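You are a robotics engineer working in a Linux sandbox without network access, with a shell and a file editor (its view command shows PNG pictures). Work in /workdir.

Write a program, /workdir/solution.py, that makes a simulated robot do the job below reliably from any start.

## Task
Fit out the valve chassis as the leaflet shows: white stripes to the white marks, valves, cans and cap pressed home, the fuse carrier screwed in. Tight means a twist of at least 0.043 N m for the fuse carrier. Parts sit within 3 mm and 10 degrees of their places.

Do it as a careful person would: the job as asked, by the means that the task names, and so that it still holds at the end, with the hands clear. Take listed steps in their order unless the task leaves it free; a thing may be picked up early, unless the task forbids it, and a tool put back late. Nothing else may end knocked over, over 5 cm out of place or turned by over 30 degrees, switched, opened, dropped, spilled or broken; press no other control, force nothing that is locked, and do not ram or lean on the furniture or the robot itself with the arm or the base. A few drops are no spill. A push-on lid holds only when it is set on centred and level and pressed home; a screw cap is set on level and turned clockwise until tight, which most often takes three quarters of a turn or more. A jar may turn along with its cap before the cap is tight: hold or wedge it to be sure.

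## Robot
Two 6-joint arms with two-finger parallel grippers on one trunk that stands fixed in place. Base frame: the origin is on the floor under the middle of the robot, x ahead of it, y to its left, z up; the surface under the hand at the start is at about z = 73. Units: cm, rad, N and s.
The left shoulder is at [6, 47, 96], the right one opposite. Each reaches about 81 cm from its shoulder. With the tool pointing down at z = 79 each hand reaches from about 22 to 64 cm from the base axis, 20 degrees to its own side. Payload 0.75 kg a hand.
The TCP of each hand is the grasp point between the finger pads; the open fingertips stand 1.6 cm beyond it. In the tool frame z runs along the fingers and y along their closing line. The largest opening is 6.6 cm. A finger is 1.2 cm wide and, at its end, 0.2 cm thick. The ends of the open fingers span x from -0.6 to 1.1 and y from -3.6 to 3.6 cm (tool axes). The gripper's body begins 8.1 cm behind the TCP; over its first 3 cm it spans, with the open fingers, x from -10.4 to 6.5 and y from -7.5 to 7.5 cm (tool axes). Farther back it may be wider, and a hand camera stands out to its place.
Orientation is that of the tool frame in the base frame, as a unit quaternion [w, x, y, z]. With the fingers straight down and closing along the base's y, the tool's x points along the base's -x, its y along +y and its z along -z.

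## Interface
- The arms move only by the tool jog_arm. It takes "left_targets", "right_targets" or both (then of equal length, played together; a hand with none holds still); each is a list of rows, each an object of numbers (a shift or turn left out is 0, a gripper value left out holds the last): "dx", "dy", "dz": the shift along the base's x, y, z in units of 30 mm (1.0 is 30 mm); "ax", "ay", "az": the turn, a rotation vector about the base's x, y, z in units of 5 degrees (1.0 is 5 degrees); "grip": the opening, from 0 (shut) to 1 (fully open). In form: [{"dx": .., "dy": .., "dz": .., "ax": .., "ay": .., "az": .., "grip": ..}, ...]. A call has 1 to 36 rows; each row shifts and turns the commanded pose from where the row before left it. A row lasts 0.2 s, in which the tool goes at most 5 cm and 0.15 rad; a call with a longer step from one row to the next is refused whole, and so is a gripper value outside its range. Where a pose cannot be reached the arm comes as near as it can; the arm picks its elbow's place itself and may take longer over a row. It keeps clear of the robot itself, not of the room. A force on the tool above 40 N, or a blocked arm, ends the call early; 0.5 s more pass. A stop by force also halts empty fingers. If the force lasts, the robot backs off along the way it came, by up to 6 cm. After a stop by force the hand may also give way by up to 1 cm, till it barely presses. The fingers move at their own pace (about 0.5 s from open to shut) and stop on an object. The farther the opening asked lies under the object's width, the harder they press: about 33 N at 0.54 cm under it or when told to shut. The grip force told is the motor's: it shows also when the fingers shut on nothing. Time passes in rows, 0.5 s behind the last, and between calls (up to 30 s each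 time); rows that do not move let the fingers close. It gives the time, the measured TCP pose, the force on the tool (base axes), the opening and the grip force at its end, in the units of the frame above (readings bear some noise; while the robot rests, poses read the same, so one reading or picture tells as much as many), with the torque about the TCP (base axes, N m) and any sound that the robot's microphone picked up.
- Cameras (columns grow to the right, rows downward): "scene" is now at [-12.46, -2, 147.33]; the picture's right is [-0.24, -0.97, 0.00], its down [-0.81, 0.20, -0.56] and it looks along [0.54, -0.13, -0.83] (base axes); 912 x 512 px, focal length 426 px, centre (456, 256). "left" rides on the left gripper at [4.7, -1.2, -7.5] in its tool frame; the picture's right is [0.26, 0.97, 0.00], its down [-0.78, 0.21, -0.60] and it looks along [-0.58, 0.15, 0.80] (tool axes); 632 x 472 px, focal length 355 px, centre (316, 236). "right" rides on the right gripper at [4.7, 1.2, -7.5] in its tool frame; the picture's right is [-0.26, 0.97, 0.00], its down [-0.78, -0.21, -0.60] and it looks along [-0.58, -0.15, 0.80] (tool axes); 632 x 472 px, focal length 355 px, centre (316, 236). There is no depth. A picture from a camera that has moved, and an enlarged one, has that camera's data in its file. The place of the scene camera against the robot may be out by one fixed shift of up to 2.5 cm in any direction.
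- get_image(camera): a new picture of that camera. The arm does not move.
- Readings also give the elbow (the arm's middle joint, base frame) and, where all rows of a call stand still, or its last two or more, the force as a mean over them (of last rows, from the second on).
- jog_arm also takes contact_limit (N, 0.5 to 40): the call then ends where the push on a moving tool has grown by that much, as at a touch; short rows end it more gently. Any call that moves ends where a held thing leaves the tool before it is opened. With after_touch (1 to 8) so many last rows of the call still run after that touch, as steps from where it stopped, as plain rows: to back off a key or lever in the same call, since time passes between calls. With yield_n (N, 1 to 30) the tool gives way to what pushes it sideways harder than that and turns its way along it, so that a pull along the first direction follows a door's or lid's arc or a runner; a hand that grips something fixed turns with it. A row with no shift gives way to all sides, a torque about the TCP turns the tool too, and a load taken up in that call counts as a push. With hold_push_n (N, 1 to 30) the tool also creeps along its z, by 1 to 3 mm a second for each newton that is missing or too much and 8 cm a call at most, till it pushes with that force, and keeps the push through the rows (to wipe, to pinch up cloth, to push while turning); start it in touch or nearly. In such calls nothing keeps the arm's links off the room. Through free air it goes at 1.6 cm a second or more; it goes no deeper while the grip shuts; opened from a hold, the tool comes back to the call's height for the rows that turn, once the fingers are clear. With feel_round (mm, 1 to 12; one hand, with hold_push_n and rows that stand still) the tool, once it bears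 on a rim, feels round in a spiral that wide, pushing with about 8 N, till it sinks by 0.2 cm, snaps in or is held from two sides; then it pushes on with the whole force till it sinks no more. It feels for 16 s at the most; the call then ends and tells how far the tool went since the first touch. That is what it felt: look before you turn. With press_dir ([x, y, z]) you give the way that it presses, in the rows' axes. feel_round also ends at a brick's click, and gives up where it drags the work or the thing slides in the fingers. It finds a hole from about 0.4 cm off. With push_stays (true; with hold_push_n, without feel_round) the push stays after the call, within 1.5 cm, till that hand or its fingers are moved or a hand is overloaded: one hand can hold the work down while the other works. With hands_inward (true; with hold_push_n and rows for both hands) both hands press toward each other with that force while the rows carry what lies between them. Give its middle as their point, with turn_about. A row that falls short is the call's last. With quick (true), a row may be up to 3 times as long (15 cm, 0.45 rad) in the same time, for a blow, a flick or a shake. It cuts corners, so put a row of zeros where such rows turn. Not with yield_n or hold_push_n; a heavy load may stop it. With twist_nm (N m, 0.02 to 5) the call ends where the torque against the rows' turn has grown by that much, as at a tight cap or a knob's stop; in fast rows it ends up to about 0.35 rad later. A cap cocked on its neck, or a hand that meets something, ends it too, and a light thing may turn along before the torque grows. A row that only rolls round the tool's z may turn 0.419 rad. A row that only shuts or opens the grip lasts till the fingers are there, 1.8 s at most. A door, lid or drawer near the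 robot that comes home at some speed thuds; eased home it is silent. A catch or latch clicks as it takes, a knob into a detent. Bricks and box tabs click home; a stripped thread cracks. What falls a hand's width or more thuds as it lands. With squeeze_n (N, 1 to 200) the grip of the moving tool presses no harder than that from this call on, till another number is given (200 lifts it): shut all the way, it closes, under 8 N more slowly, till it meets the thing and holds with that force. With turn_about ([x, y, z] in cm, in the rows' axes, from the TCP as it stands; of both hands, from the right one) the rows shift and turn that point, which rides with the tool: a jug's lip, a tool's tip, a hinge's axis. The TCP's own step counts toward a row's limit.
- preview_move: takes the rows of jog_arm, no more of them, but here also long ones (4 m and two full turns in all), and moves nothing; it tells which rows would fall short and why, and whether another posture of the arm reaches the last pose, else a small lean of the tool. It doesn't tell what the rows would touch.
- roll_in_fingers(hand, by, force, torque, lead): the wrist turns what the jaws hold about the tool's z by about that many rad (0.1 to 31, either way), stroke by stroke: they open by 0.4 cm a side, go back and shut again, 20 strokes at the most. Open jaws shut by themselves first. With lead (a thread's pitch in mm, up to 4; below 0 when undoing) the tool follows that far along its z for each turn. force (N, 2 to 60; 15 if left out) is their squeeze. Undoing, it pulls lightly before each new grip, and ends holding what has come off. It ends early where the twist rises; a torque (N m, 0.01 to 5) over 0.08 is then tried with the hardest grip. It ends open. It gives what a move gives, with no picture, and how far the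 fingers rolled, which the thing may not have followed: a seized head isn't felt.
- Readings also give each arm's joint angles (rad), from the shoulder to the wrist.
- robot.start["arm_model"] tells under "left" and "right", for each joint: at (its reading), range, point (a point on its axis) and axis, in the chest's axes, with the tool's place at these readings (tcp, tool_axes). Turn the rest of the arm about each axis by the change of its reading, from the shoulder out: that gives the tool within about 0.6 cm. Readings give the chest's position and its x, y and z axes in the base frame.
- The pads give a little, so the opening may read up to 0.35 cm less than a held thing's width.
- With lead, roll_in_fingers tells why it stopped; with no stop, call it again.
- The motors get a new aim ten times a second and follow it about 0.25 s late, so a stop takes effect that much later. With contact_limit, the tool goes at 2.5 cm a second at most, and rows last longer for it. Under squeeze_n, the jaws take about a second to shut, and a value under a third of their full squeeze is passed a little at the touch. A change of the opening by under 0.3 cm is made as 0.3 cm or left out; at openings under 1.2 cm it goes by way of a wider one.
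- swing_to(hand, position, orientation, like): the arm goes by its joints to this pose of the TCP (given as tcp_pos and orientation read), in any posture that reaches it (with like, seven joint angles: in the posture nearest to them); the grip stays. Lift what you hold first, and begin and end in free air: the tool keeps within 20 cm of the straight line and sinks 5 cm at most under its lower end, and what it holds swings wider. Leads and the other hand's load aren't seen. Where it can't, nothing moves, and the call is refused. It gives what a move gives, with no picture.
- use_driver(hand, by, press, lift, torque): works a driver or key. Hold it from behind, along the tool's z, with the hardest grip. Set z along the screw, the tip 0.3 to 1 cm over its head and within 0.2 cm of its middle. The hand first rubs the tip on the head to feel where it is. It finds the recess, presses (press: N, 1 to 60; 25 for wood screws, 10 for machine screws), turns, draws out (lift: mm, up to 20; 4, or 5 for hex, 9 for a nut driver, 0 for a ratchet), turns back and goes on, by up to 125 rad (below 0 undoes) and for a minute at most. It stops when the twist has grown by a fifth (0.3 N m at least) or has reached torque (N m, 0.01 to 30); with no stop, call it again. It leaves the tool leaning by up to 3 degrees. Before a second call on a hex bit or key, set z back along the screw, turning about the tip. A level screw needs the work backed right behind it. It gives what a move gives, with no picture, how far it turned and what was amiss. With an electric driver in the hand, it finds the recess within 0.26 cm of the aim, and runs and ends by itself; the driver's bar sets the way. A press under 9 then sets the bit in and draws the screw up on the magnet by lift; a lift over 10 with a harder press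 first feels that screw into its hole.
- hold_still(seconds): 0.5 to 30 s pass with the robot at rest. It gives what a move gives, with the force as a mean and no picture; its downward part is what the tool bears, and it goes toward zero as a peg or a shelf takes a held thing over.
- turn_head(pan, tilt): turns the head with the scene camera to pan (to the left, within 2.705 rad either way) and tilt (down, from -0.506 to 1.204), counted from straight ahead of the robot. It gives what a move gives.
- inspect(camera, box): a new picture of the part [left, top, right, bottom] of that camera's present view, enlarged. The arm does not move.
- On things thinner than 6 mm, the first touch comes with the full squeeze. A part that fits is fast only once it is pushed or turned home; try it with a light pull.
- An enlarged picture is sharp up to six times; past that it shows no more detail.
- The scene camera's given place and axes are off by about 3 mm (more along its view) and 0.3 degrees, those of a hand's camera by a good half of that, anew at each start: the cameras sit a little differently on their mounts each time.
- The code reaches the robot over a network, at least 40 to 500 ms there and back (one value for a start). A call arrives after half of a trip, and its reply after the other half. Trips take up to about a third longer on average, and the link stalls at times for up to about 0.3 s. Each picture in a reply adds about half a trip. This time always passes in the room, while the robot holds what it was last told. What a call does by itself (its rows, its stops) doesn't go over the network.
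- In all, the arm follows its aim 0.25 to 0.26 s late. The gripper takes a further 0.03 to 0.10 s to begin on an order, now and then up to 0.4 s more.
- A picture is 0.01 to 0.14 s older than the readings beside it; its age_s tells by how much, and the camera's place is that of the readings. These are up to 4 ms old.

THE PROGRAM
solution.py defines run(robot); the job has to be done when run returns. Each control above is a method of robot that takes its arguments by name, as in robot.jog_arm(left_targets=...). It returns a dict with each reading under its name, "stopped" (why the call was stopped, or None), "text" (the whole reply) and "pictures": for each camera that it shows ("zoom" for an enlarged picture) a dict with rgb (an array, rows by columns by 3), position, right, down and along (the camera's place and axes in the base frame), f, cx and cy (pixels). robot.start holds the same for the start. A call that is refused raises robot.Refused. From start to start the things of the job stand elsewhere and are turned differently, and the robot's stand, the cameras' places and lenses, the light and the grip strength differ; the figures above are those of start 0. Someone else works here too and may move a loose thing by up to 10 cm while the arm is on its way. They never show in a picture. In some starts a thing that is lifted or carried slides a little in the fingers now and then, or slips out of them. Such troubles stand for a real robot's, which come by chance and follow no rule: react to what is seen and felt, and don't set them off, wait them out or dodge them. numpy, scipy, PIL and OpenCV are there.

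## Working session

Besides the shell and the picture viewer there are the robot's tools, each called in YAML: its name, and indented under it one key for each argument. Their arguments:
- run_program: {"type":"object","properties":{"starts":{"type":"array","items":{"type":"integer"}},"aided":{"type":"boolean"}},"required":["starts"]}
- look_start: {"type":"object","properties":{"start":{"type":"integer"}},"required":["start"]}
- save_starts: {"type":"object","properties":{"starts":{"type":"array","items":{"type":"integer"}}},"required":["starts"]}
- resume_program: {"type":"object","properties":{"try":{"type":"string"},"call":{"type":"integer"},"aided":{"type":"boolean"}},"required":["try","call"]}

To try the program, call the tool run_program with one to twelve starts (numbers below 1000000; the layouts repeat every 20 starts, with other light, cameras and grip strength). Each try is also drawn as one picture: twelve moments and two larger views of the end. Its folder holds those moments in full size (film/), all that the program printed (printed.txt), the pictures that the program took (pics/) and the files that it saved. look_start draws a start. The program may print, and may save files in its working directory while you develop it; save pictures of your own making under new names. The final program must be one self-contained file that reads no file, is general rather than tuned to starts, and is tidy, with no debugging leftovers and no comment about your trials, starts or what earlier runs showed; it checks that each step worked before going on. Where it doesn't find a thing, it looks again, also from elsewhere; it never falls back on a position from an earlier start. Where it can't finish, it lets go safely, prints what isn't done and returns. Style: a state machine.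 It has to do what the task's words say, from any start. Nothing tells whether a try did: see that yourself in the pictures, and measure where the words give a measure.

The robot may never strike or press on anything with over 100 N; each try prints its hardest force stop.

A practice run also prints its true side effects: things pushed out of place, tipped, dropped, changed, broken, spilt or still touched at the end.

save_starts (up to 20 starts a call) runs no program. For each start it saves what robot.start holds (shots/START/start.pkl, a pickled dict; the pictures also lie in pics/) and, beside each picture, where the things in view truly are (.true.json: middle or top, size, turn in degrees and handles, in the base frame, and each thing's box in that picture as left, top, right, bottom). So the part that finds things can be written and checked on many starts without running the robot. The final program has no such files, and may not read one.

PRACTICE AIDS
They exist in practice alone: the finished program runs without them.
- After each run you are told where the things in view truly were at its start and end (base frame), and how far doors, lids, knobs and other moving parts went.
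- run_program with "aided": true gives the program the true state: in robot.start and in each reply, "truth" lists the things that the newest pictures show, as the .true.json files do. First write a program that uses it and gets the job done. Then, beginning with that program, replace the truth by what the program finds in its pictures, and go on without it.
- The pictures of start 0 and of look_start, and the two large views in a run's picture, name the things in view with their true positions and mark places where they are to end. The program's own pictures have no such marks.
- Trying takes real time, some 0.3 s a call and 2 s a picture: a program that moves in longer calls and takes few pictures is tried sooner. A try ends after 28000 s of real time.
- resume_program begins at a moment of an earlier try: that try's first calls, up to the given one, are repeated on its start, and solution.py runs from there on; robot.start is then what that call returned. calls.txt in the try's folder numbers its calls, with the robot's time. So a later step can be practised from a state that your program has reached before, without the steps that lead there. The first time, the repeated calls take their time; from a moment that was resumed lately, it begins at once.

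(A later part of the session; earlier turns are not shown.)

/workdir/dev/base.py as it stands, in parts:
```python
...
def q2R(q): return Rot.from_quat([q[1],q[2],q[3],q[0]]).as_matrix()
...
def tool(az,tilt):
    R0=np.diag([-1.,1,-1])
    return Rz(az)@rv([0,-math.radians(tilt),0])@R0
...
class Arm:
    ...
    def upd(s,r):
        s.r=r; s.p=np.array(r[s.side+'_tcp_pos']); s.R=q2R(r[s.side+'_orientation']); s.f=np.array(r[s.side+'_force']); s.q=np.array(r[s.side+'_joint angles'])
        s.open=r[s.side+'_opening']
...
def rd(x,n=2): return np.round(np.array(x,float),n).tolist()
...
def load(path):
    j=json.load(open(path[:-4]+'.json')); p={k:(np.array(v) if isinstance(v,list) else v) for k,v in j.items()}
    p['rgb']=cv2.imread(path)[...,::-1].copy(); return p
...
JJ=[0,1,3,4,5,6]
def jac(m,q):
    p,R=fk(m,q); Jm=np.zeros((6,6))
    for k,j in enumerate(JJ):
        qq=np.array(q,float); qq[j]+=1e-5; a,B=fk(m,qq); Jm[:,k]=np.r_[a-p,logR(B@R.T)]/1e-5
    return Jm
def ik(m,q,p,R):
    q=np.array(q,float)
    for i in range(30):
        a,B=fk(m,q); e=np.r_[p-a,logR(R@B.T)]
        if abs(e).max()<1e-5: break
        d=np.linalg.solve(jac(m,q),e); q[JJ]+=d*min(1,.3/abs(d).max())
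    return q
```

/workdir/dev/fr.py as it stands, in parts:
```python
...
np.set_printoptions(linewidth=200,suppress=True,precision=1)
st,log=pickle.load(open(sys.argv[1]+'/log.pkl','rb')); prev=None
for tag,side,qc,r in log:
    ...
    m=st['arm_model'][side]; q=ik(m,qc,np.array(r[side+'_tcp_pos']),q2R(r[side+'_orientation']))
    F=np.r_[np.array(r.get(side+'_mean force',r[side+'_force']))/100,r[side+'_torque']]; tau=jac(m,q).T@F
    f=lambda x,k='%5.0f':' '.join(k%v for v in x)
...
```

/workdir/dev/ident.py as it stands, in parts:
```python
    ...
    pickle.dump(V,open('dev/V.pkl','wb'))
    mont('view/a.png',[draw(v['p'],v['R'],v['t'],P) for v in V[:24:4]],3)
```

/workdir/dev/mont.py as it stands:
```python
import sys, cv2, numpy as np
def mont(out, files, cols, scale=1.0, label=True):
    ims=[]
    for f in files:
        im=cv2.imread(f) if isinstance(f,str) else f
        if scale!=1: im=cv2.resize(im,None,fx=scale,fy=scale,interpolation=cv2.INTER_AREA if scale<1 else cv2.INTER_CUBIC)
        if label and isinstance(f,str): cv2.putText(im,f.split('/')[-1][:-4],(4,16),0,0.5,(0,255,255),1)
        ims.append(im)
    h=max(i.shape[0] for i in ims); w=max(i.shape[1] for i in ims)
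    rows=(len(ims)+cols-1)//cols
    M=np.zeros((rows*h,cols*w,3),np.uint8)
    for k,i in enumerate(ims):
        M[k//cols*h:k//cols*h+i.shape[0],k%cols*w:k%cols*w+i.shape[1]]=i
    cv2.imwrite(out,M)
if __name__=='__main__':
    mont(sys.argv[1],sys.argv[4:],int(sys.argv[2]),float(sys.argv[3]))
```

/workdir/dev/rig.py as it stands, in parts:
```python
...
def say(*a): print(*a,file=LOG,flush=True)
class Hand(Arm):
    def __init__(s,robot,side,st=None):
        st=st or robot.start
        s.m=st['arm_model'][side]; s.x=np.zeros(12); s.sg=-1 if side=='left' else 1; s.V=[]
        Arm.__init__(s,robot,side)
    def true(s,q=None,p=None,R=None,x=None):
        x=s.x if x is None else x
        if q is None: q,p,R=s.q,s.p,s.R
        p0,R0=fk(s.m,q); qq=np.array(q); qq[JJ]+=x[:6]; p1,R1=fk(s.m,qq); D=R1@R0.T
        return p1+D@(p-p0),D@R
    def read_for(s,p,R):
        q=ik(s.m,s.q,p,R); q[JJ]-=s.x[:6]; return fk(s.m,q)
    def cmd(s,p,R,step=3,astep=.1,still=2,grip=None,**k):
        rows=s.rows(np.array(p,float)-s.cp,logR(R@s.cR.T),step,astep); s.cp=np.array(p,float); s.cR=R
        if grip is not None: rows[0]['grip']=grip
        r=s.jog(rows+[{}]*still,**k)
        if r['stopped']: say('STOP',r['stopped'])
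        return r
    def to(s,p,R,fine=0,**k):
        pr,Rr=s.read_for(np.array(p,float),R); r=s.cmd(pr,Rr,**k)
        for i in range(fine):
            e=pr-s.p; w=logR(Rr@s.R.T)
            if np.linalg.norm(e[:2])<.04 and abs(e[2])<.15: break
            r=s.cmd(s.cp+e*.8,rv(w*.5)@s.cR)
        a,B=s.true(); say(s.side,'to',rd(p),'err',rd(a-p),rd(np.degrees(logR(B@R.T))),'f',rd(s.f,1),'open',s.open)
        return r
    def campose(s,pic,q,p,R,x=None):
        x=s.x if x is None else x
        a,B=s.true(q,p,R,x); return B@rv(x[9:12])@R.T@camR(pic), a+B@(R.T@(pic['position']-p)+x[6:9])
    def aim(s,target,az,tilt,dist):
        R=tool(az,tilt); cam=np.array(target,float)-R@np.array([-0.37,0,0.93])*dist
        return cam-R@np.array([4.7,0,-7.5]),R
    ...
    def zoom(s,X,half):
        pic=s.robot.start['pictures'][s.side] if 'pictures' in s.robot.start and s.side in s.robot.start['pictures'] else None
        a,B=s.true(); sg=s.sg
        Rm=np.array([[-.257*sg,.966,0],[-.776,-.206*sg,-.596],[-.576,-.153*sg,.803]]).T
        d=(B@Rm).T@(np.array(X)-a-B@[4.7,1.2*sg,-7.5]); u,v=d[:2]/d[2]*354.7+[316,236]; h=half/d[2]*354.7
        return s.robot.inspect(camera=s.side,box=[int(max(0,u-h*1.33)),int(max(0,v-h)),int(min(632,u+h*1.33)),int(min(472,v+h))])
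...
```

```bash
cd /workdir; d=$(ls -d runs/* | tail -1); echo $d; cut -c1-200 $d/log.txt | grep -v '^right_\|^chest\|^head\|elbow' | sed 's/None//;s/left to/to/'
```

```text
runs/007_start0
to [48.29, 6.87, 86.44] err [-0.05, 0.01, 0.01] [-0.24, 0.43, -0.19] f [-1.9, 2.8, 0.0] open 2.74
to [48.29, 6.87, 83.04] err [0.06, -0.09, -0.01] [-0.04, -0.17, 0.2] f [-0.8, 2.0, 0.3] open 2.74
[48.293  6.867 77.439] ([48.3, 6.9, 81.8], -90.0, 0, [78.2, 85.4])
off [ 0.05418338 -0.1279979   4.8320388 ]
to [48.8, 6.74, 84.77] err [-0.82, 0.56, -1.82] [0.85, 2.15, -0.54] f [-0.4, 0.4, -1.8] open 2.74
to [48.8, 6.74, 82.67] err [-0.21, -0.17, -0.19] [0.23, 0.42, -0.22] f [-5.2, 2.5, 0.5] open 2.74
TRIAL 0.45 0 0
    [0.47, -0.38, 0.17] [-4.5, 1.5, 2.0] [0.11, 0.25, 0.0] 
    [0.47, -0.43, -0.23] [-5.5, 2.7, 4.6] [0.08, 0.27, -0.02] 
    [0.5, -0.45, -0.25] [-12.5, 9.8, 15.6] [0.27, 0.42, -0.08] 
    [0.52, -0.45, -0.26] [-18.8, 15.1, 22.0] [0.28, 0.5, -0.08] 
    [0.64, -0.55, -0.43] [-19.6, 16.2, 26.1] [0.34, 0.55, -0.07] 
    ([48.8, 6.3, 80.7], -90.0, 14, [76.8, 84.7])
to [48.65, 6.74, 84.77] err [-0.41, 0.28, -1.38] [0.29, 1.35, -0.49] f [3.7, -2.9, -1.8] open 2.74
to [48.65, 6.74, 82.67] err [0.07, 0.06, -0.06] [0.11, 0.1, -0.17] f [-2.3, 2.2, 0.6] open 2.74
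TRIAL 0.3 0 0
    [0.51, -0.07, 0.34] [-2.1, 2.3, 4.2] [0.06, 0.09, 0.03] 
    [0.72, -0.24, 0.32] [-2.0, 2.2, 8.3] [0.15, 0.11, 0.05] 
    [0.93, -0.41, 0.33] [-2.8, 2.3, 12.8] [0.14, 0.16, 0.08] 
    [1.08, -0.57, 0.3] [-3.1, 3.5, 16.4] [0.17, 0.18, 0.05] 
    [1.27, -0.75, 0.32] [-3.7, 3.5, 19.0] [0.13, 0.21, 0.0] 
    ([49.4, 6.1, 81.5], -89.0, 0, [77.9, 85.1])
to [48.35, 7.04, 84.77] err [-0.52, 0.16, -1.41] [0.4, 1.59, -0.44] f [3.1, -1.8, -2.0] open 2.74
to [48.35, 7.04, 82.67] err [0.1, -0.07, -0.08] [0.1, -0.02, -0.1] f [-2.3, 2.1, 0.1] open 2.74
TRIAL 0 0.3 0
    [0.29, 0.02, 0.29] [-1.9, 1.7, 3.8] [0.06, 0.07, -0.01] 
    [0.22, -0.19, -0.34] [0.2, -0.5, 0.8] [0.02, 0.0, 0.0] 
    [0.21, -0.2, -0.94] [-0.5, 0.1, 2.2] [0.03, 0.08, 0.01] 
    [0.25, -0.22, -0.98] [-6.5, 5.5, 11.7] [0.22, 0.18, -0.04] 
    [0.32, -0.24, -1.06] [-11.7, 10.4, 19.4] [0.29, 0.35, -0.03] 
    ([48.4, 6.7, 80.2], -89.0, 4, [76.5, 83.8])
to [48.55, 6.74, 84.77] err [-0.66, 0.37, -1.62] [0.32, 1.61, -0.55] f [0.7, -0.9, -2.2] open 2.74
to [48.55, 6.74, 82.67] err [0.05, -0.0, 0.02] [-0.17, 0.09, 0.02] f [-2.1, 2.1, 0.3] open 2.74
TRIAL 0.2 0 0
    [0.36, -0.11, 0.27] [-1.7, 1.8, 3.6] [0.04, 0.07, -0.01] 
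    [0.46, -0.21, 0.19] [-4.6, 4.5, 9.2] [0.14, 0.18, 0.05] 
    [0.66, -0.48, 0.26] [-4.0, 3.9, 13.7] [0.18, 0.25, 0.01] 
    [0.79, -0.58, 0.25] [-5.8, 5.9, 18.4] [0.22, 0.28, 0.05] 
    [1.13, -0.9, 0.27] [-3.4, 2.7, 18.6] [0.12, 0.21, 0.05] 
    ([49.3, 5.9, 81.5], -88.0, 0, [77.9, 85.0])
to [48.35, 6.54, 84.77] err [-0.58, 0.35, -1.36] [0.32, 1.78, -0.36] f [2.2, -2.0, -2.6] open 2.74
to [48.35, 6.54, 82.67] err [-0.05, -0.03, -0.17] [0.29, 0.2, -0.14] f [-1.2, 1.3, -0.7] open 2.74
TRIAL 0 -0.2 0
    [0.09, -0.31, 0.23] [-1.8, 2.0, 2.7] [0.04, 0.1, 0.0] 
    [0.28, -0.5, 0.23] [-2.6, 2.4, 8.0] [0.13, 0.16, 0.02] 
    [0.48, -0.66, 0.23] [-3.6, 3.8, 12.8] [0.13, 0.18, 0.02] 
    [0.66, -0.82, 0.2] [-5.5, 5.1, 17.2] [0.16, 0.24, -0.02] 
    [0.89, -1.04, 0.2] [-3.6, 3.7, 18.4] [0.12, 0.17, 0.03] 
    ([49.1, 5.8, 81.5], -87.0, 0, [77.9, 85.0])
to [48.4, 6.78, 84.77] err [-0.72, 0.63, -1.85] [1.07, 1.47, -0.43] f [0.3, -0.9, -2.4] open 2.74
to [48.4, 6.78, 82.67] err [0.09, -0.08, -0.05] [0.03, 0.17, 0.12] f [-1.2, 2.0, 0.3] open 2.74
TRIAL 0 0 30
    [0.19, -0.13, 0.24] [0.3, -0.1, 0.7] [0.05, 0.04, 0.02] 
    [0.2, -0.1, -0.03] [-3.2, 2.6, 5.9] [0.16, 0.22, 0.03] 
    [0.5, -0.09, -0.14] [-2.5, 3.1, 9.6] [0.16, 0.22, 0.0] 
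    [0.8, -0.18, -0.24] [-2.2, 3.1, 13.1] [0.12, 0.19, 0.04] 
    [1.04, -0.22, -0.36] [-1.1, 3.2, 16.3] [0.15, 0.21, 0.03] 
    ([49.4, 6.6, 81.0], -56.0, 20, [76.9, 85.0])
to [48.39, 6.77, 84.77] err [-0.59, 0.3, -1.41] [0.31, 0.97, -0.41] f [2.0, -3.6, -2.4] open 2.73
to [48.39, 6.77, 82.67] err [0.13, 0.13, -0.13] [0.13, 0.06, -0.1] f [0.0, 1.0, -0.5] open 2.73
TRIAL 0 0 20
    [0.27, 0.06, 0.14] [-0.5, 0.8, 0.6] [-0.01, 0.04, 0.01] 
    [0.43, -0.13, -0.02] [0.3, -0.1, 3.8] [-0.03, 0.01, 0.05] 
    [0.55, -0.19, -0.2] [-1.3, 1.9, 8.7] [0.11, 0.22, 0.03] 
    [0.73, -0.27, -0.27] [-2.0, 2.8, 12.3] [0.12, 0.21, 0.02] 
    [0.96, -0.38, -0.39] [-0.8, 1.4, 14.9] [0.07, 0.2, -0.01] 
    ([49.3, 6.4, 81.0], -64.0, 19, [76.9, 85.0])
to [48.37, 6.75, 84.77] err [-0.63, 0.22, -1.34] [0.28, 1.5, -0.72] f [2.2, -1.5, -1.7] open 2.73
to [48.37, 6.75, 82.67] err [0.22, -0.02, 0.04] [-0.19, -0.13, 0.02] f [0.9, -1.3, -0.2] open 2.73
TRIAL 0 0 12
    [0.24, -0.06, 0.06] [-0.0, 0.0, 1.1] [0.05, 0.08, 0.02] 
    [0.42, -0.24, -0.07] [1.1, -0.8, 3.5] [0.01, -0.01, 0.03] 
    [0.56, -0.28, -0.26] [-0.9, 1.8, 8.6] [0.05, 0.17, -0.02] 
    [0.71, -0.38, -0.32] [-1.1, 2.4, 12.9] [0.16, 0.23, 0.0] 
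    [0.95, -0.52, -0.47] [-0.7, 1.8, 15.7] [0.11, 0.23, 0.0] 
    ([49.3, 6.2, 80.9], -71.0, 20, [76.9, 85.0])
to [48.33, 6.73, 84.77] err [-0.64, 0.33, -1.5] [0.11, 1.84, -0.66] f [2.7, -2.3, -2.7] open 2.73
to [48.33, 6.73, 82.67] err [-0.02, 0.02, -0.13] [-0.1, 0.39, 0.19] f [-0.6, 1.1, -0.3] open 2.73
TRIAL 0 0 -7
    [0.15, -0.09, 0.02] [-0.7, 1.0, 1.1] [0.06, 0.07, 0.01] 
    [0.27, -0.26, -0.2] [0.2, -0.8, 2.8] [0.0, -0.03, -0.01] 
    [0.25, -0.23, -0.97] [1.2, -0.9, 0.9] [0.0, -0.02, 0.01] 
    [0.24, -0.23, -1.17] [-4.1, 4.6, 8.6] [0.12, 0.16, -0.03] 
    [0.31, -0.22, -1.25] [-10.7, 10.8, 17.4] [0.25, 0.25, -0.02] 
    ([48.5, 6.6, 80.2], -88.0, 5, [76.4, 83.9])
to [48.35, 6.74, 84.77] err [-0.42, 0.27, -1.27] [-0.17, 1.63, -0.7] f [2.8, -2.5, -2.0] open 2.73
to [48.35, 6.74, 82.67] err [0.02, -0.1, -0.05] [0.03, 0.11, -0.31] f [-0.3, 0.6, 0.2] open 2.73
TRIAL 0 0 0
    [0.08, -0.15, 0.04] [-0.6, 0.7, 0.4] [0.06, 0.02, 0.02] 
    [0.13, -0.18, -0.01] [-5.1, 5.0, 8.4] [0.18, 0.3, 0.03] 
    [0.38, -0.26, -0.31] [-3.8, 3.7, 9.9] [0.18, 0.26, 0.01] 
    [0.53, -0.43, -0.42] [-3.1, 2.7, 12.0] [0.17, 0.27, 0.02] 
    [0.72, -0.6, -0.55] [-2.9, 3.2, 16.0] [0.1, 0.26, -0.14] 
    ([49.0, 6.1, 80.9], -82.0, 18, [76.9, 84.9])
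    [0.87, -0.8, -0.71] [-3.6, 3.3, 18.3] [0.25, 0.15, -0.03] []
    [1.02, -0.99, -0.8] [-4.1, 4.2, 21.0] [0.17, 0.26, -0.03] []
    [1.17, -1.11, -0.89] [-7.0, 7.0, 25.9] [0.23, 0.31, 0.02] []
    [1.3, -1.18, -0.92] [-10.6, 10.5, 29.8] [0.21, 0.28, 0.03] []
    [1.72, -1.57, -1.16] [-2.5, 2.5, 27.2] [0.16, 0.23, 0.0] []
    [1.98, -1.84, -1.47] [3.4, -2.7, 24.8] [0.11, 0.16, 0.01] []
    [2.14, -1.98, -2.72] [9.6, -9.5, 18.4] [-0.06, 0.02, -0.02] []
    [2.23, -2.1, -3.11] [10.8, -9.6, 19.5] [-0.06, 0.01, 0.02] []
    [2.27, -2.1, -3.12] [0.6, -0.7, 29.0] [-0.11, 0.07, 0.01] []
    [2.4, -2.14, -3.16] [-3.2, 3.9, 33.1] [-0.1, 0.01, 0.02] []
    [2.64, -2.26, -3.29] [-4.3, 4.4, 35.6] [-0.05, -0.01, 0.02] []
    [2.83, -2.42, -3.45] [-5.4, 6.1, 38.3] [-0.13, -0.03, 0.0] []
STOP stopped in row 1 (left hand): the force on the tool passed its limit at 40 N (the readings are from after the stop); the commanded pose is now the measured one
```

```bash
cd /workdir; cat > solution.py <<'E'
import sys, os; sys.path.insert(0,'/workdir/dev')
from rig import *
def run(robot):
    log=[]; rng=np.random.default_rng(1)
    A={s:Hand(robot,s) for s in ('left','right')}
    A['right'].to([30,-35,100],tool(0,0)); A['left'].to([32,20,100],tool(0,0))
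    for side,sg in (('left',-1),('right',1)):
        a=A[side]; m=a.m
        def c(p,R,tag,**k):
            r=a.cmd(p,R,still=3,**k); log.append((tag,side,a.cp.copy(),a.cR.copy(),r))
            if r['stopped']: a.cp,a.cR=a.p,a.R
        for P,az,tilt in [([34,8*sg,75.],55,30),([32,-8*sg,75.],10,20)]:
            P=np.array(P); T=tool(az*sg,tilt)
            c(P+[0,0,12],T,'go',grip=0); c(P+[0,0,1],T,'go'); 
            for z in (0,-1,-1.5,-2,-2.5,-3): c(P+[0,0,z],T,'press',step=.5)
            for i in range(12):
                c(P+[0,0,-2.5]+rng.uniform(-.6,.6,3),rv(rng.uniform(-.06,.06,3))@T,'rand',step=.5,astep=.03)
            for z in (-2.5,-2,-1.5,-1,0,1,2): c(P+[0,0,z],T,'press',step=.5)
            c(P+[0,0,12],T,'go')
        c(np.array([30,-30*sg,100.]),tool(0,0),'go')
    pickle.dump((robot.start,log),open('log.pkl','wb'))
E
```

```text
(no output)
```

run_program:
  starts: [0,1]

```text
start 0: the program ran to its end; ended at 215 s after 116 calls; force stops 32, the hardest at 55 N; side effects: none; picture: runs/008_start0/film.png
truly, at the start (base frame, cm): fuse carrier middle [57.3, -25.7, 75.3], turned 57.0 degrees; black valve middle [64.6, 18.2, 79.2], turned -103.0 degrees; green valve middle [61.2, 24.1, 78.4], turned -43.0 degrees; plug-in capacitor middle [62.7, -29.3, 78.3], turned -88.0 degrees; white top cap middle [61.3, 30.1, 73.8], turned 121.0 degrees; red valve middle [51.6, 17.7, 77.6], turned -63.0 degrees; red valve middle [54.6, 23.8, 77.6], turned -128.0 degrees; red valve middle [58.1, 18.0, 77.6], turned -78.0 degrees; screening can middle [48.4, -27.1, 77.7], turned 57.0 degrees; screening can middle [54.0, -30.8, 77.7], turned 57.0 degrees; screening can middle [59.6, -34.4, 77.7], turned 57.0 degrees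; brown valve middle [51.8, -22.2, 78.1], turned -153.0 degrees; small valve stand middle [55.6, -28.2, 74.2], turned -123.0 degrees; valve chassis middle [52.3, -3.0, 76.7], turned -90.0 degrees; valve stand middle [58.0, 21.0, 74.2], turned -88.0 degrees
truly, at the end (base frame, cm): fuse carrier middle [57.3, -25.7, 75.3], turned 57.0 degrees; black valve middle [64.6, 18.2, 79.2], turned -103.0 degrees; green valve middle [61.2, 24.1, 78.4], turned -43.0 degrees; plug-in capacitor middle [62.7, -29.3, 78.3], turned -88.0 degrees; white top cap middle [61.3, 30.1, 73.8], turned 121.0 degrees; red valve middle [51.6, 17.7, 77.6], turned -63.0 degrees; red valve middle [54.6, 23.8, 77.6], turned -128.0 degrees; red valve middle [58.1, 18.0, 77.6], turned -78.0 degrees; screening can middle [48.4, -27.1, 77.7], turned 57.0 degrees; screening can middle [54.0, -30.8, 77.7], turned 57.0 degrees; screening can middle [59.6, -34.4, 77.7], turned 57.0 degrees; brown valve middle [51.8, -22.2, 78.1], turned -153.0 degrees; small valve stand middle [55.6, -28.2, 74.2], turned -123.0 degrees; valve stand middle [58.0, 21.0, 74.2], turned -88.0 degrees; scrap tray middle [51.8, 49.0, 74.2], turned -90.0 degrees; valve chassis middle [52.3, -3.0, 76.7], turned -90.0 degrees

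start 1: the program ran to its end; ended at 241 s after 116 calls; force stops 35, the hardest at 54 N; side effects: none; picture: runs/008_start1/film.png
truly, at the start (base frame, cm): fuse carrier middle [53.9, -25.8, 75.3], turned 98.0 degrees; black valve middle [55.8, 16.1, 79.2], turned -105.0 degrees; green valve middle [52.7, 22.1, 78.4], turned -45.0 degrees; plug-in capacitor middle [60.3, -24.9, 78.3], turned -47.0 degrees; white top cap middle [52.2, 29.9, 73.8], turned 100.0 degrees; red valve middle [42.8, 16.2, 77.6], turned -65.0 degrees; red valve middle [46.1, 22.1, 77.6], turned -130.0 degrees; red valve middle [49.3, 16.1, 77.6], turned -80.0 degrees; screening can middle [48.0, -32.6, 77.7], turned 98.0 degrees; screening can middle [54.7, -31.7, 77.7], turned 98.0 degrees; screening can middle [61.3, -30.8, 77.7], turned 98.0 degrees; brown valve middle [47.4, -26.6, 78.1], turned -112.0 degrees; valve chassis middle [52.3, -3.0, 76.7], turned -90.0 degrees; valve stand middle [49.4, 19.1, 74.2], turned -90.0 degrees; small valve stand middle [54.3, -28.7, 74.2], turned -82.0 degrees
truly, at the end (base frame, cm): fuse carrier middle [53.9, -25.8, 75.3], turned 98.0 degrees; black valve middle [55.8, 16.1, 79.2], turned -105.0 degrees; green valve middle [52.7, 22.1, 78.4], turned -45.0 degrees; plug-in capacitor middle [60.3, -24.9, 78.3], turned -47.0 degrees; white top cap middle [52.2, 29.9, 73.8], turned 100.0 degrees; red valve middle [42.8, 16.2, 77.6], turned -65.0 degrees; red valve middle [46.1, 22.1, 77.6], turned -130.0 degrees; red valve middle [49.3, 16.1, 77.6], turned -80.0 degrees; screening can middle [48.0, -32.6, 77.7], turned 98.0 degrees; screening can middle [54.7, -31.7, 77.7], turned 98.0 degrees; screening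 can middle [61.3, -30.8, 77.7], turned 98.0 degrees; brown valve middle [47.4, -26.6, 78.1], turned -112.0 degrees; valve stand middle [49.4, 19.1, 74.2], turned -90.0 degrees; small valve stand middle [54.3, -28.7, 74.2], turned -82.0 degrees; scrap tray middle [51.8, 49.0, 74.2], turned -90.0 degrees; valve chassis middle [52.3, -3.0, 76.7], turned -90.0 degrees
```

```bash
cd /workdir; cat > dev/fr2.py <<'E'
import sys; sys.path.insert(0,'/workdir/dev')
from base import *
img=np.full((4*220,6*260,3),255,np.uint8); row=0
for run in sys.argv[1:]:
  st,log=pickle.load(open(run+'/log.pkl','rb'))
  for sd in ('left','right'):
    D=[]
    for tag,side,cp,cR,r in log:
        if side!=sd or r['stopped']: continue
        m=st['arm_model'][side]; q=ik(m,r[side+'_joint angles'],np.array(r[side+'_tcp_pos']),q2R(r[side+'_orientation'])); qc=ik(m,q,cp,cR)
        F=np.r_[np.array(r.get(side+'_mean force',r[side+'_force']))/100,r[side+'_torque']]; D.append(np.r_[(qc-q)[JJ],-jac(m,q).T@F])
    D=np.array(D); print(run,sd,[rd(np.polyfit(D[:,j],D[:,6+j],1),2) for j in range(6)])
    for j in range(6):
        x,y=D[:,j],D[:,6+j]
        for a,b in zip(x,y): cv2.circle(img,(int(j*260+20+(a-x.min())/np.ptp(x)*220),int(row*220+205-(b-y.min())/np.ptp(y)*170)),2,(200,0,0),-1)
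        cv2.putText(img,'%.0f..%.0f mrad %.1f..%.1f'%(x.min()*1e3,x.max()*1e3,y.min(),y.max()),(j*260+5,row*220+20),0,.5,(0,0,0),1)
    row+=1
cv2.imwrite('view/a.png',img)
E
python3 dev/fr2.py runs/008_start0 runs/008_start1
```

```text
runs/008_start0 left [[54.93, -0.03], [156.58, 2.44], [58.23, 1.13], [2.89, 0.13], [39.59, -0.15], [-0.08, 0.02]]
runs/008_start0 right [[33.93, -0.06], [170.07, 2.29], [102.51, 1.12], [-2.04, 0.07], [60.94, -0.08], [1.89, 0.02]]
runs/008_start1 left [[42.18, 0.04], [182.8, 1.85], [61.93, 1.48], [2.18, 0.11], [50.3, -0.01], [0.19, 0.03]]
runs/008_start1 right [[31.02, -0.1], [162.04, 2.41], [98.08, 1.09], [3.49, 0.07], [58.2, 0.11], [1.01, 0.03]]
```

View /workdir/view/a.png

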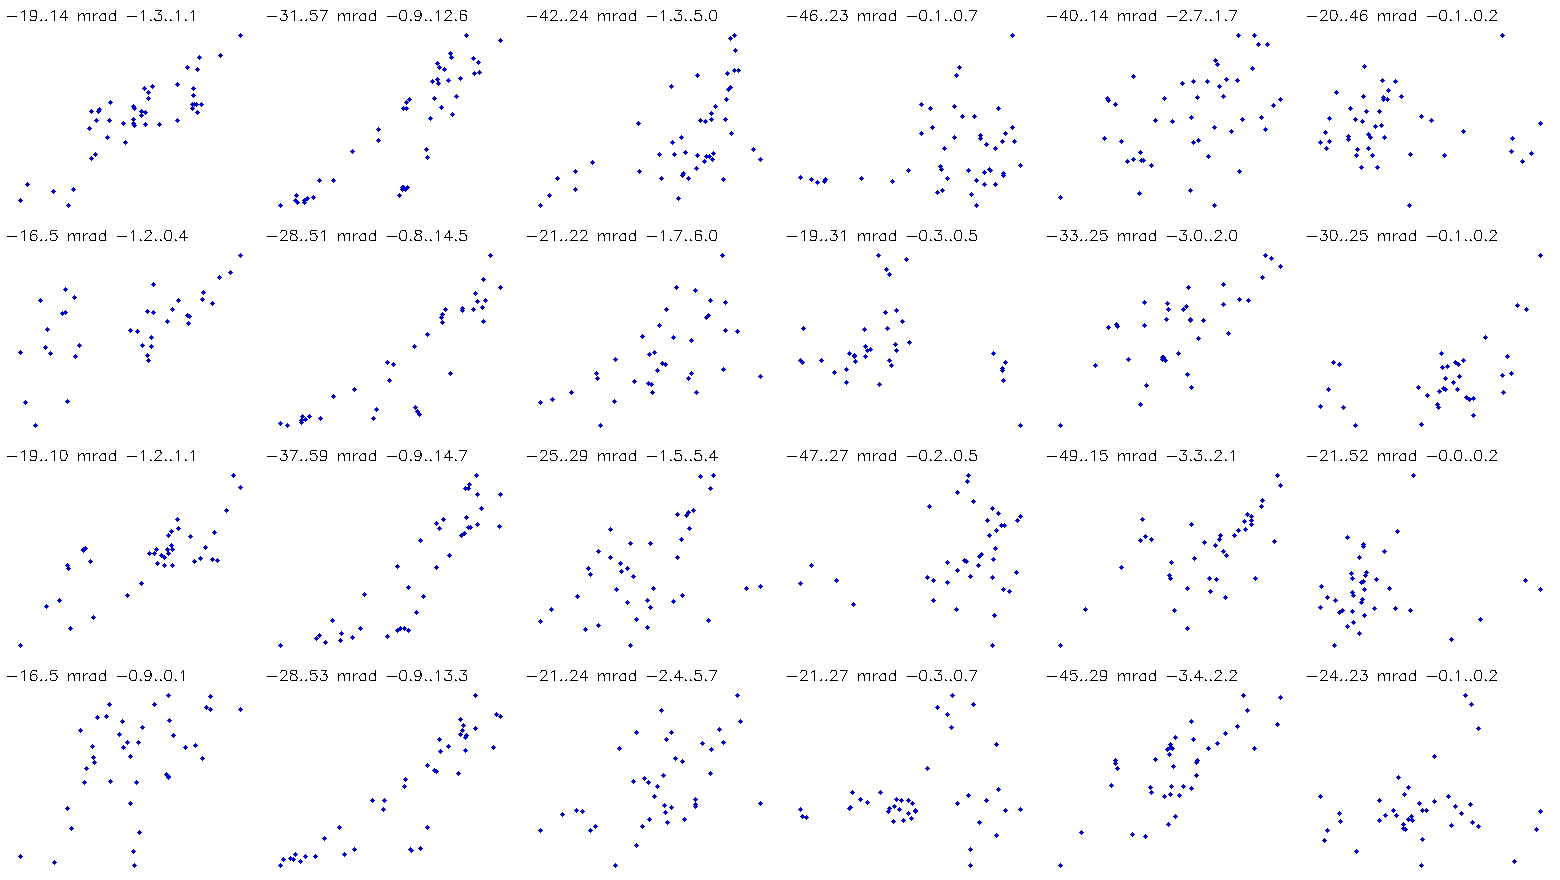

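```bash
cd /workdir; cat > dev/fr3.py <<'E'
import sys; sys.path.insert(0,'/workdir/dev')
from base import *
st,log=pickle.load(open(sys.argv[1]+'/log.pkl','rb')); prev=None
for tag,side,cp,cR,r in [l for l in log if l[1]==sys.argv[2]][int(sys.argv[3]):int(sys.argv[4])]:
    m=st['arm_model'][side]; q=ik(m,r[side+'_joint angles'],np.array(r[side+'_tcp_pos']),q2R(r[side+'_orientation'])); qc=ik(m,q,cp,cR)
    F=np.r_[np.array(r.get(side+'_mean force',r[side+'_force']))/100,r[side+'_torque']]; tau=-jac(m,q).T@F
    f=lambda x,k='%5.0f':' '.join(k%v for v in x)
    print('%5s'%tag,f((q-prev)[JJ]*1000,'%4.0f') if prev is not None else '','|',f((qc-q)[JJ]*1000,'%4.0f'),'|',f(tau,'%5.2f'),'|',f(F[:3]*100,'%5.1f'),'|',f(r[side+'_tcp_pos'],'%.2f'),'STOP' if r['stopped'] else ''); prev=q
E
python3 dev/fr3.py runs/008_start0 left 0 12; python3 dev/fr3.py runs/008_start0 left 28 40
```

```text
   go  |    7   17  -31  -27    5   23 |  0.01 -0.13 -0.74 -0.00 -0.52  0.01 |  -1.2   2.5   0.3 | 33.79 -7.36 86.86 
   go   -2  190   34  -40 -237   47 |    9   18  -26  -43   14   43 |  0.07  0.50  0.24 -0.01 -0.00 -0.03 |   0.1   0.0   1.0 | 33.96 -7.65 76.31 
press    1   21    1   -8  -15   10 |    8   19  -31  -41   13   40 |  0.07  0.34 -0.06 -0.02 -0.16 -0.04 |  -0.4   0.8   1.0 | 33.86 -7.50 75.17 
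press    0   13    0   -9  -14   11 |    7   28  -36  -39   11   37 |  0.08  2.89 -0.32 -0.02 -0.79 -0.02 |  -3.5   7.1   7.8 | 33.87 -7.47 74.52 
press    0    1   -1   -4   -1    4 |    7   38  -39  -38    4   38 |  0.08  6.33 -0.95 -0.01 -1.86 -0.00 |  -8.3  16.4  17.4 | 33.89 -7.50 74.51 
press   -1    1   -0    4   -2   -4 |    8   48  -42  -46   -2   46 | -0.03  9.63 -1.31  0.00 -2.73  0.02 | -12.6  24.3  26.3 | 33.91 -7.52 74.50 
press    3    2   -2  -10   -5   11 |    4   58  -43  -40   -4   38 |  0.11  0.19  0.25  0.03  0.17  0.01 |   0.4  -0.3   0.0 | 33.84 -7.71 74.53 STOP
press    2   12  -22  -24    6   23 |    2   57  -25  -19  -18   20 | -0.02  1.60 -0.14 -0.02 -0.38 -0.01 |  -2.0   3.9   4.2 | 34.08 -8.08 74.51 STOP
 rand   13    8  -21  -80   36   50 |   -3   47  -12   -1    2   -0 | -0.46  9.57  1.71  0.04 -0.84  0.00 |  -7.7  13.4  21.1 | 34.09 -8.16 74.54 
 rand  -10   -5   15   60  -35  -42 |  -24   38    7  130  -71  -95 |  0.23  0.84  0.62  0.10  0.22  0.05 |   0.7  -0.4   1.1 | 34.11 -8.24 74.54 STOP
 rand    8   -1   18 -109  -38   93 |    2   33   15  -12  -24   17 | -0.21 10.07  1.33  0.04 -1.09 -0.03 |  -8.6  15.7  23.1 | 34.33 -8.34 74.54 
 rand   -0    6  -20   14   31   65 |    8   30    1   13  -19    1 |  0.57  7.59 -0.16  0.17 -1.58  0.08 |  -7.7  17.2  19.1 | 34.43 -8.35 74.56 
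   go  |   -8  -18   22   12  -21   -5 | -0.02 -0.24  0.73  0.03  0.59 -0.02 |   1.7  -2.5  -1.2 | 32.01 7.71 86.83 
   go   -1  195   63 -143 -248  191 |   -7   18   10   14  -28  -11 | -0.03  0.54  0.37  0.04  0.03 -0.00 |   0.1  -0.3   1.1 | 32.17 7.72 77.07 
press   -0   22    1  -17  -20   21 |   -7   20    7   14  -28  -11 |  0.01  0.51  0.29  0.04 -0.04  0.00 |   0.1  -0.2   1.2 | 32.16 7.75 76.10 
press   -2   27   -1  -14  -21   17 |   -5   18    5   10  -26   -7 |  0.10  0.39  0.04 -0.01 -0.14 -0.05 |  -0.2   0.4   1.1 | 32.14 7.86 74.94 
press    2    3    2  -16   -6   15 |   -8   27    1   16  -29  -11 | -0.16  3.55 -0.21 -0.03 -1.02  0.00 |  -3.9   5.1  10.8 | 32.14 7.81 74.82 
press    1    1   -1   -4    2    2 |   -9   39   -0   10  -40   -1 | -0.26  7.75 -1.09 -0.14 -2.54  0.02 |  -9.5  13.0  24.5 | 32.15 7.80 74.82 
press    1    0   -1    0    2   -2 |  -10   52   -2   -0  -51   11 | -0.43  9.99 -1.81 -0.11 -3.36  0.01 | -13.4  18.4  31.6 | 32.12 7.80 74.82 STOP
press    1    1    2  -17  -12   22 |  -11   64   -7    7  -47    1 | -0.22  1.89  0.56  0.06 -0.15  0.02 |  -1.1   0.8   4.7 | 32.18 7.63 74.81 STOP
 rand  -17  -12   21   41  -49   -4 |  -18   55  -15   13  -37    7 | -0.99 11.42 -0.93 -0.14 -2.81  0.00 | -14.2  17.5  34.5 | 32.15 7.65 74.78 STOP
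 rand  -16   -4    4   67  -24 -138 |  -14   46    0  -17  -23   14 | -1.16 10.74  1.19 -0.02 -1.62  0.03 |  -9.8  10.1  29.9 | 32.16 7.62 74.74 
 rand   23    4    0  -89    4   95 |   -8   52  -17  -35  -19   50 | -0.75  9.82 -2.12 -0.23 -2.98 -0.01 | -14.4  19.1  31.3 | 32.00 7.24 74.81 STOP
 rand    8    2    8  -75  -19   96 |  -12   57   -3  -32  -33   49 | -0.39  2.58  1.23  0.19  0.13  0.09 |  -0.7  -0.1   5.7 | 32.11 6.96 74.83 STOP
```

```bash
cd /workdir; cat >> dev/rig.py <<'E'
KP=np.array([100,330,200,12,140,12.])
def state(a):
    r=a.r; q=ik(a.m,a.q,a.p,a.R); qc=ik(a.m,q,a.cp,a.cR); Jm=jac(a.m,q)
    F=np.r_[np.array(r.get(a.side+'_mean force',r[a.side+'_force']))/100,r[a.side+'_torque']]
    return q,qc,Jm,F
def show(a,tag=''):
    q,qc,Jm,F=state(a); f=lambda x,k='%5.0f':' '.join(k%v for v in x)
    say(tag,f((qc-q)[JJ]*1000,'%4.0f'),'|',f(-Jm.T@F,'%5.2f'),'|',f(F[:3]*100,'%5.1f'),'|',f(F[3:],'%5.2f'),'|',f(a.true()[0],'%.2f'),a.r['time_s'],a.r['stopped'] or '')
def swing(a,p,R):
    p,R=a.read_for(np.array(p,float),R)
    r=a.robot.swing_to(hand=a.side,position=[float(x) for x in p],orientation=[float(x) for x in R2q(R)]); a.upd(r); a.cp,a.cR=p,R; return r
def push(a,Fz,gain=1):
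    q,qc,Jm,F=state(a); qc[JJ]+=gain*(-Jm.T@(np.array([0,0,Fz/100,0,0,0])-F))/KP
    return a.cmd(*fk(a.m,qc),step=.6,astep=.02,still=3)
E
cat > solution.py <<'E'
import sys, os; sys.path.insert(0,'/workdir/dev')
from rig import *
def run(robot):
    st,lx,rx,*_=pickle.load(open('/workdir/runs/006_start0/log.pkl','rb'))
    L=Hand(robot,'left'); L.x=lx; R=Hand(robot,'right'); R.x=rx
    r=swing(R,[30,-35,100],tool(0,0)); say(r['text']); show(R,'swing')
    swing(L,[32,20,100],tool(0,0)); show(L,'swing'); swing(L,[32,20,100],tool(0,0)); show(L,'swing')
    T=tool(-55,30); P=np.array([36,-6,75.])
    L.to(P+[0,0,10],T,grip=0); show(L); L.to(P+[0,0,0],T); show(L); L.to(P+[0,0,-.9],T); show(L)
    for f in (5,5,10,15,15,25,25,25,10,10,3): push(L,f); show(L,'push %2d'%f)
    swing(L,P+[0,0,10],T); show(L,'swing')
    for kw in ({},{'yield_n':2}):
        L.to(P+[0,0,0],T); show(L)
        r=L.jog([{}]*10,hold_push_n=12,press_dir=[0,0,-1],**kw); show(L,'hold'); say([l for l in r['text'].split('\n') if not l.startswith(('left_','right_','chest','head'))])
        L.jog([{}]*3); show(L,'after')
        L.jog([{'dz':1}]*2); swing(L,P+[0,0,10],T); show(L,'swing')
    # gripper from two sides
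    L.to([36,0,95],tool(-90,0),grip=.55); X=np.array([36,0,99.])
    R.to(*R.aim(X,80,68,26)); p=robot.get_image(camera='right')['pictures']['right']; G=[(p,R.campose(p,R.q,R.p,R.R),L.true(),L.open)]
    L.to([36,0,95],tool(-10,0)); p=robot.get_image(camera='right')['pictures']['right']; G+=[(p,R.campose(p,R.q,R.p,R.R),L.true(),L.open)]
    pickle.dump(G,open('grip.pkl','wb')); S=[]
    L.to([32,20,100],tool(0,0),grip=1)
    for a,b,P,az,tilt in [(R,L,[57.3,-25.7,76.9],25,12),(R,L,[48.4,-27.1,79.6],25,25),(L,R,[61.3,30.1,74.9],-20,20)]:
        swing(a,[36,-25*a.sg,98],tool(0,0))
        P=np.array(P); T=tool(az,tilt)
        a.to(P+[0,0,12],T,grip=.75); a.to(P+[0,0,4],T,fine=3); robot.get_image(camera=a.side); a.to(P,T,fine=3,step=1); robot.get_image(camera=a.side)
        a.jog([{'grip':0},{},{}]); say('open',a.open); a.to(P+[0,0,15],T,step=1); robot.get_image(camera=a.side)
        X=np.array([38,-3*a.sg,96.]); a.to(X,tool(50*a.sg,20))
        for az,tl in ((80,55),(80,85)):
            b.to(*b.aim(X-[0,0,2],az*b.sg,tl,20)); r=b.zoom(a.true()[0]-[0,0,2],4); p=r['pictures']['zoom']; S.append((p,b.campose(p,b.q,b.p,b.R),a.true()))
        swing(b,[32,-25*b.sg,100],tool(0,0))
        a.to(P+[0,0,15],T); a.to(P+[0,0,8],T,fine=3); a.to(P+[0,0,3],T,fine=3); a.to(P+[0,0,.2],T,fine=1,step=.5); a.jog([{'grip':.75},{},{}]); a.to(P+[0,0,15],T,step=1)
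        swing(a,[32,-25*a.sg,100],tool(0,0))
    pickle.dump(S,open('parts.pkl','wb'))
E
```

```text
(no output)
```

run_program:
  starts: [0]

```text
start 0: the program ran to its end; ended at 239 s after 139 calls; force stops 1, the hardest at 40 N; side effects: none; picture: runs/009_start0/film.png
truly, at the start (base frame, cm): fuse carrier middle [57.3, -25.7, 75.3], turned 57.0 degrees; black valve middle [64.6, 18.2, 79.2], turned -103.0 degrees; green valve middle [61.2, 24.1, 78.4], turned -43.0 degrees; plug-in capacitor middle [62.7, -29.3, 78.3], turned -88.0 degrees; white top cap middle [61.3, 30.1, 73.8], turned 121.0 degrees; red valve middle [51.6, 17.7, 77.6], turned -63.0 degrees; red valve middle [54.6, 23.8, 77.6], turned -128.0 degrees; red valve middle [58.1, 18.0, 77.6], turned -78.0 degrees; screening can middle [48.4, -27.1, 77.7], turned 57.0 degrees; screening can middle [54.0, -30.8, 77.7], turned 57.0 degrees; screening can middle [59.6, -34.4, 77.7], turned 57.0 degrees; brown valve middle [51.8, -22.2, 78.1], turned -153.0 degrees; small valve stand middle [55.6, -28.2, 74.2], turned -123.0 degrees; valve chassis middle [52.3, -3.0, 76.7], turned -90.0 degrees; valve stand middle [58.0, 21.0, 74.2], turned -88.0 degrees
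truly, at the end (base frame, cm): fuse carrier middle [68.3, -20.9, 74.4], turned 167.0 degrees; black valve middle [64.6, 18.1, 79.2], turned -103.0 degrees; green valve middle [61.2, 24.0, 78.4], turned -41.0 degrees; plug-in capacitor middle [62.5, -29.3, 78.3], turned -88.0 degrees; white top cap middle [61.2, 30.3, 73.8], turned 123.0 degrees; red valve middle [51.6, 17.7, 77.6], turned -63.0 degrees; red valve middle [54.6, 23.8, 77.6], turned -128.0 degrees; red valve middle [58.1, 17.9, 77.6], turned -78.0 degrees; screening can middle [48.2, -27.4, 77.7], turned 57.0 degrees; screening can middle [53.8, -30.6, 77.7], turned 66.0 degrees; screening can middle [59.4, -34.4, 77.7], turned 58.0 degrees; brown valve middle [51.4, -22.3, 78.1], turned -157.0 degrees; small valve stand middle [55.4, -28.3, 74.2], turned -123.0 degrees; valve stand middle [58.0, 20.9, 74.2], turned -88.0 degrees; valve chassis middle [52.3, -3.0, 76.7], turned -90.0 degrees; scrap tray middle [51.8, 49.0, 74.2], turned -90.0 degrees
```

```bash
cd /workdir; d=$(ls -d runs/* | tail -1); echo $d; cut -c1-250 $d/log.txt | grep -v '^right_\|^left_\|^chest\|^head\|elbow' | head -42; grep '^open\|STOP' $d/log.txt;  python3 dev/mont.py view/a.png 5 0.65 $(ls $d/pics/*.png | tail -17)
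```

```text
runs/009_start0
time_s: 1.5
swing   -1  -17    1    1   -4   -1 | -0.09 -0.03  0.43 -0.03  0.24  0.02 |   1.2   0.9   0.3 | -0.05  0.03  0.02 | 29.99 -35.00 99.57 1.5 
swing   -3  -29    5   -4  -11   -2 | -0.33 -0.09  0.89 -0.16  0.59 -0.02 |   1.7  -3.1   0.3 |  0.07  0.07  0.03 | 31.89 19.85 99.08 3.0 
swing   -2  -26   -1   -3   -5    0 |  0.24  0.09  1.09  0.09  0.61 -0.06 |   2.9  -2.3   0.8 |  0.05  0.10  0.07 | 31.89 19.95 98.97 3.9 
left to [36.0, -6.0, 85.0] err [-0.39, 0.57, -1.02] [1.33, 0.59, 0.0] f [-1.2, 3.0, 0.1] open 0.0
   -2   -4  -21    5   -0   -5 | -0.08  0.13 -0.63 -0.02 -0.48  0.03 |  -1.5   2.5   0.9 |  0.07  0.03 -0.02 | 35.61 -5.43 83.98 7.3 
left to [36.0, -6.0, 75.0] err [-0.21, 0.4, -0.15] [0.59, 0.28, 0.11] f [-4.8, 9.5, 12.6] open 0.0
   -1    6  -15    3   -3   -5 | -0.14  3.77 -0.16  0.03 -0.88  0.05 |  -4.4   7.7   9.8 |  0.27  0.11 -0.01 | 35.79 -5.60 74.85 9.2 
left to [36.0, -6.0, 74.1] err [-0.17, 0.35, 0.73] [0.48, 0.04, 0.1] f [-11.8, 22.2, 27.3] open 0.0
   -1   25  -20    6  -14   -6 | -0.29  9.67 -1.02 -0.06 -2.52  0.01 | -12.7  22.3  26.0 |  0.52  0.30  0.03 | 35.83 -5.65 74.83 10.4 
push  5    3    6   -6    6    5    1 |  0.14  5.25  1.30  0.13 -0.14  0.06 |  -2.9   6.1  11.1 |  0.01  0.02 -0.07 | 35.81 -5.62 74.85 12.1 
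push  5    2   -2   -0   -7    4    4 |  0.18  4.93  2.00  0.17  0.34  0.05 |  -1.2   2.9   9.2 | -0.02 -0.05 -0.04 | 35.81 -5.63 74.85 13.5 
push 10   -1    2    6   -2    7   -0 | -0.23  5.14  3.45  0.07  1.18 -0.05 |   0.8  -2.4   7.5 | -0.05 -0.02  0.05 | 35.79 -5.62 74.86 15.1 
push 15    3   14   12    5   13    4 |  0.48  9.28  5.66  0.30  1.66  0.02 |   1.8  -1.7  14.6 |  0.05  0.04 -0.02 | 35.81 -5.61 74.85 16.8 
push 15   -3   13    9    3    9   -5 |  0.03  8.33  4.95  0.12  1.46 -0.07 |   0.7  -1.3  13.3 | -0.02  0.07  0.04 | 35.80 -5.61 74.85 18.2 
push 25   -0   36   22    7   23    1 |  0.35 13.92  8.81  0.46  2.87  0.07 |   2.7  -3.5  21.2 | -0.14 -0.11 -0.08 | 35.83 -5.59 74.86 20.3 
push 25   -4   39   22   -1   16   -5 | -0.26 14.49  8.53  0.20  2.50 -0.10 |   0.5  -2.3  23.2 |  0.05  0.05  0.11 | 35.83 -5.60 74.85 21.7 
push 25   -2   41   21   11   15    0 |  0.12 15.74  8.43  0.40  2.23  0.05 |  -0.2   1.1  26.5 |  0.05  0.03 -0.06 | 35.84 -5.60 74.86 23.1 
push 10   -5   10   -0   -7   -1    3 | -0.42  5.80  2.39  0.06  0.44  0.01 |  -2.2   2.7  10.8 |  0.00 -0.01 -0.01 | 35.81 -5.63 74.85 25.6 
push 10   -0   11    4   -1    3    2 | -0.01  7.35  3.77  0.14  1.00 -0.02 |  -0.7   1.2  12.5 | -0.09 -0.04  0.01 | 35.81 -5.62 74.85 27.1 
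push  3   -0   -8   -5   -2   -3   -0 |  0.30  0.48 -0.13  0.02 -0.21 -0.01 |  -0.3   1.6   1.4 |  0.05  0.03  0.02 | 35.91 -5.69 74.88 29.1 
swing   -1  -36  -18    5   10   -4 | -0.42 -0.52 -0.22 -0.08  0.04  0.03 |  -0.4  -0.5  -1.0 | -0.06  0.01 -0.06 | 35.57 -5.28 82.24 30.2 
left to [36.0, -6.0, 75.0] err [-0.16, 0.36, -0.18] [0.55, 0.3, 0.2] f [-4.3, 6.7, 10.2] open 0.0
   -0    4  -12    4   -4   -6 | -0.06  2.74 -0.08 -0.06 -0.66 -0.04 |  -3.1   5.3   7.2 |  0.23  0.16  0.05 | 35.84 -5.64 74.82 32.0 
hold   -0    4  -11    3   -4   -6 | -0.11  5.26 -0.17 -0.04 -1.11 -0.02 |  -6.2  10.9  13.5 |  0.19  0.15  0.02 | 35.85 -5.65 74.82 34.6 
['time_s: 34.6', "left joints allow a turn about the tool's z of: [3.316, -2.793]"]
after   -0    4  -11    3   -4   -6 | -0.17  5.56 -0.36  0.01 -1.30  0.04 |  -6.9  12.1  14.6 |  0.26  0.14 -0.02 | 35.85 -5.65 74.82 35.9 
swing   -1  -36  -19    1    8    1 |  0.35 -1.27 -0.75  0.05 -0.16  0.02 |   0.5   0.4  -2.2 | -0.06 -0.04 -0.03 | 35.53 -5.26 82.24 37.9 
left to [36.0, -6.0, 75.0] err [-0.16, 0.44, -0.17] [0.95, 0.24, 0.05] f [-6.0, 11.9, 12.0] open 0.0
   -0    5  -11    7  -11   -5 |  0.12  3.73 -0.47  0.05 -1.10  0.05 |  -4.6   8.9  10.2 |  0.29  0.13 -0.01 | 35.84 -5.56 74.83 39.7 
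hold   -1   10  -28   19   17  -18 | -0.07  5.74  1.85  0.03 -0.02 -0.02 |  -2.5   4.3  11.7 |  0.23  0.17  0.03 | 35.83 -5.54 74.83 42.4 
['time_s: 42.4', "left joints allow a turn about the tool's z of: [3.316, -2.793]"]
after   -1   10  -30   24   20  -22 | -0.10  8.88  2.27  0.12 -0.27  0.03 |  -5.2   9.2  18.9 |  0.25  0.14 -0.01 | 35.83 -5.54 74.83 43.6 
swing   -2  -37  -17   -4    4    6 | -0.15 -1.24 -0.58 -0.06 -0.04 -0.01 |   0.0  -0.6  -2.3 | -0.05 -0.05  0.02 | 35.43 -5.28 82.21 45.6 
left to [36.0, 0.0, 95.0] err [-0.22, 0.22, -0.81] [0.92, 0.48, -0.09] f [-3.4, 5.2, -1.0] open 3.6
right to [32.99, -17.05, 100.69] err [-0.34, -0.27, -0.76] [-0.79, 0.77, 0.15] f [-2.3, 0.5, 0.5] open 6.6
left to [36.0, 0.0, 95.0] err [-0.07, 0.13, -1.19] [1.09, 0.66, -0.13] f [-0.1, -0.2, 0.2] open 3.6
left to [32.0, 20.0, 100.0] err [-0.05, -0.04, -1.03] [1.27, 0.96, 0.07] f [2.6, -2.2, -0.1] open 6.6
right to [57.3, -25.7, 88.9] err [-0.35, -0.23, -0.8] [-0.37, 1.03, -0.07] f [-1.3, -0.9, 1.3] open 5.0
right to [57.3, -25.7, 80.9] err [0.14, 0.01, -0.03] [0.06, -0.03, 0.14] f [0.2, 0.5, 0.6] open 5.0
right to [57.3, -25.7, 76.9] err [-0.57, 0.04, -0.77] [-0.52, 1.16, -0.05] f [-1.2, -2.0, -0.1] open 5.0
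open 2.05
open 2.05
open 3.32
STOP stopped in row 3 (left hand): the force on the tool passed its limit at 40 N (the readings are from after the stop); the commanded pose is now the measured one
open 1.69
```

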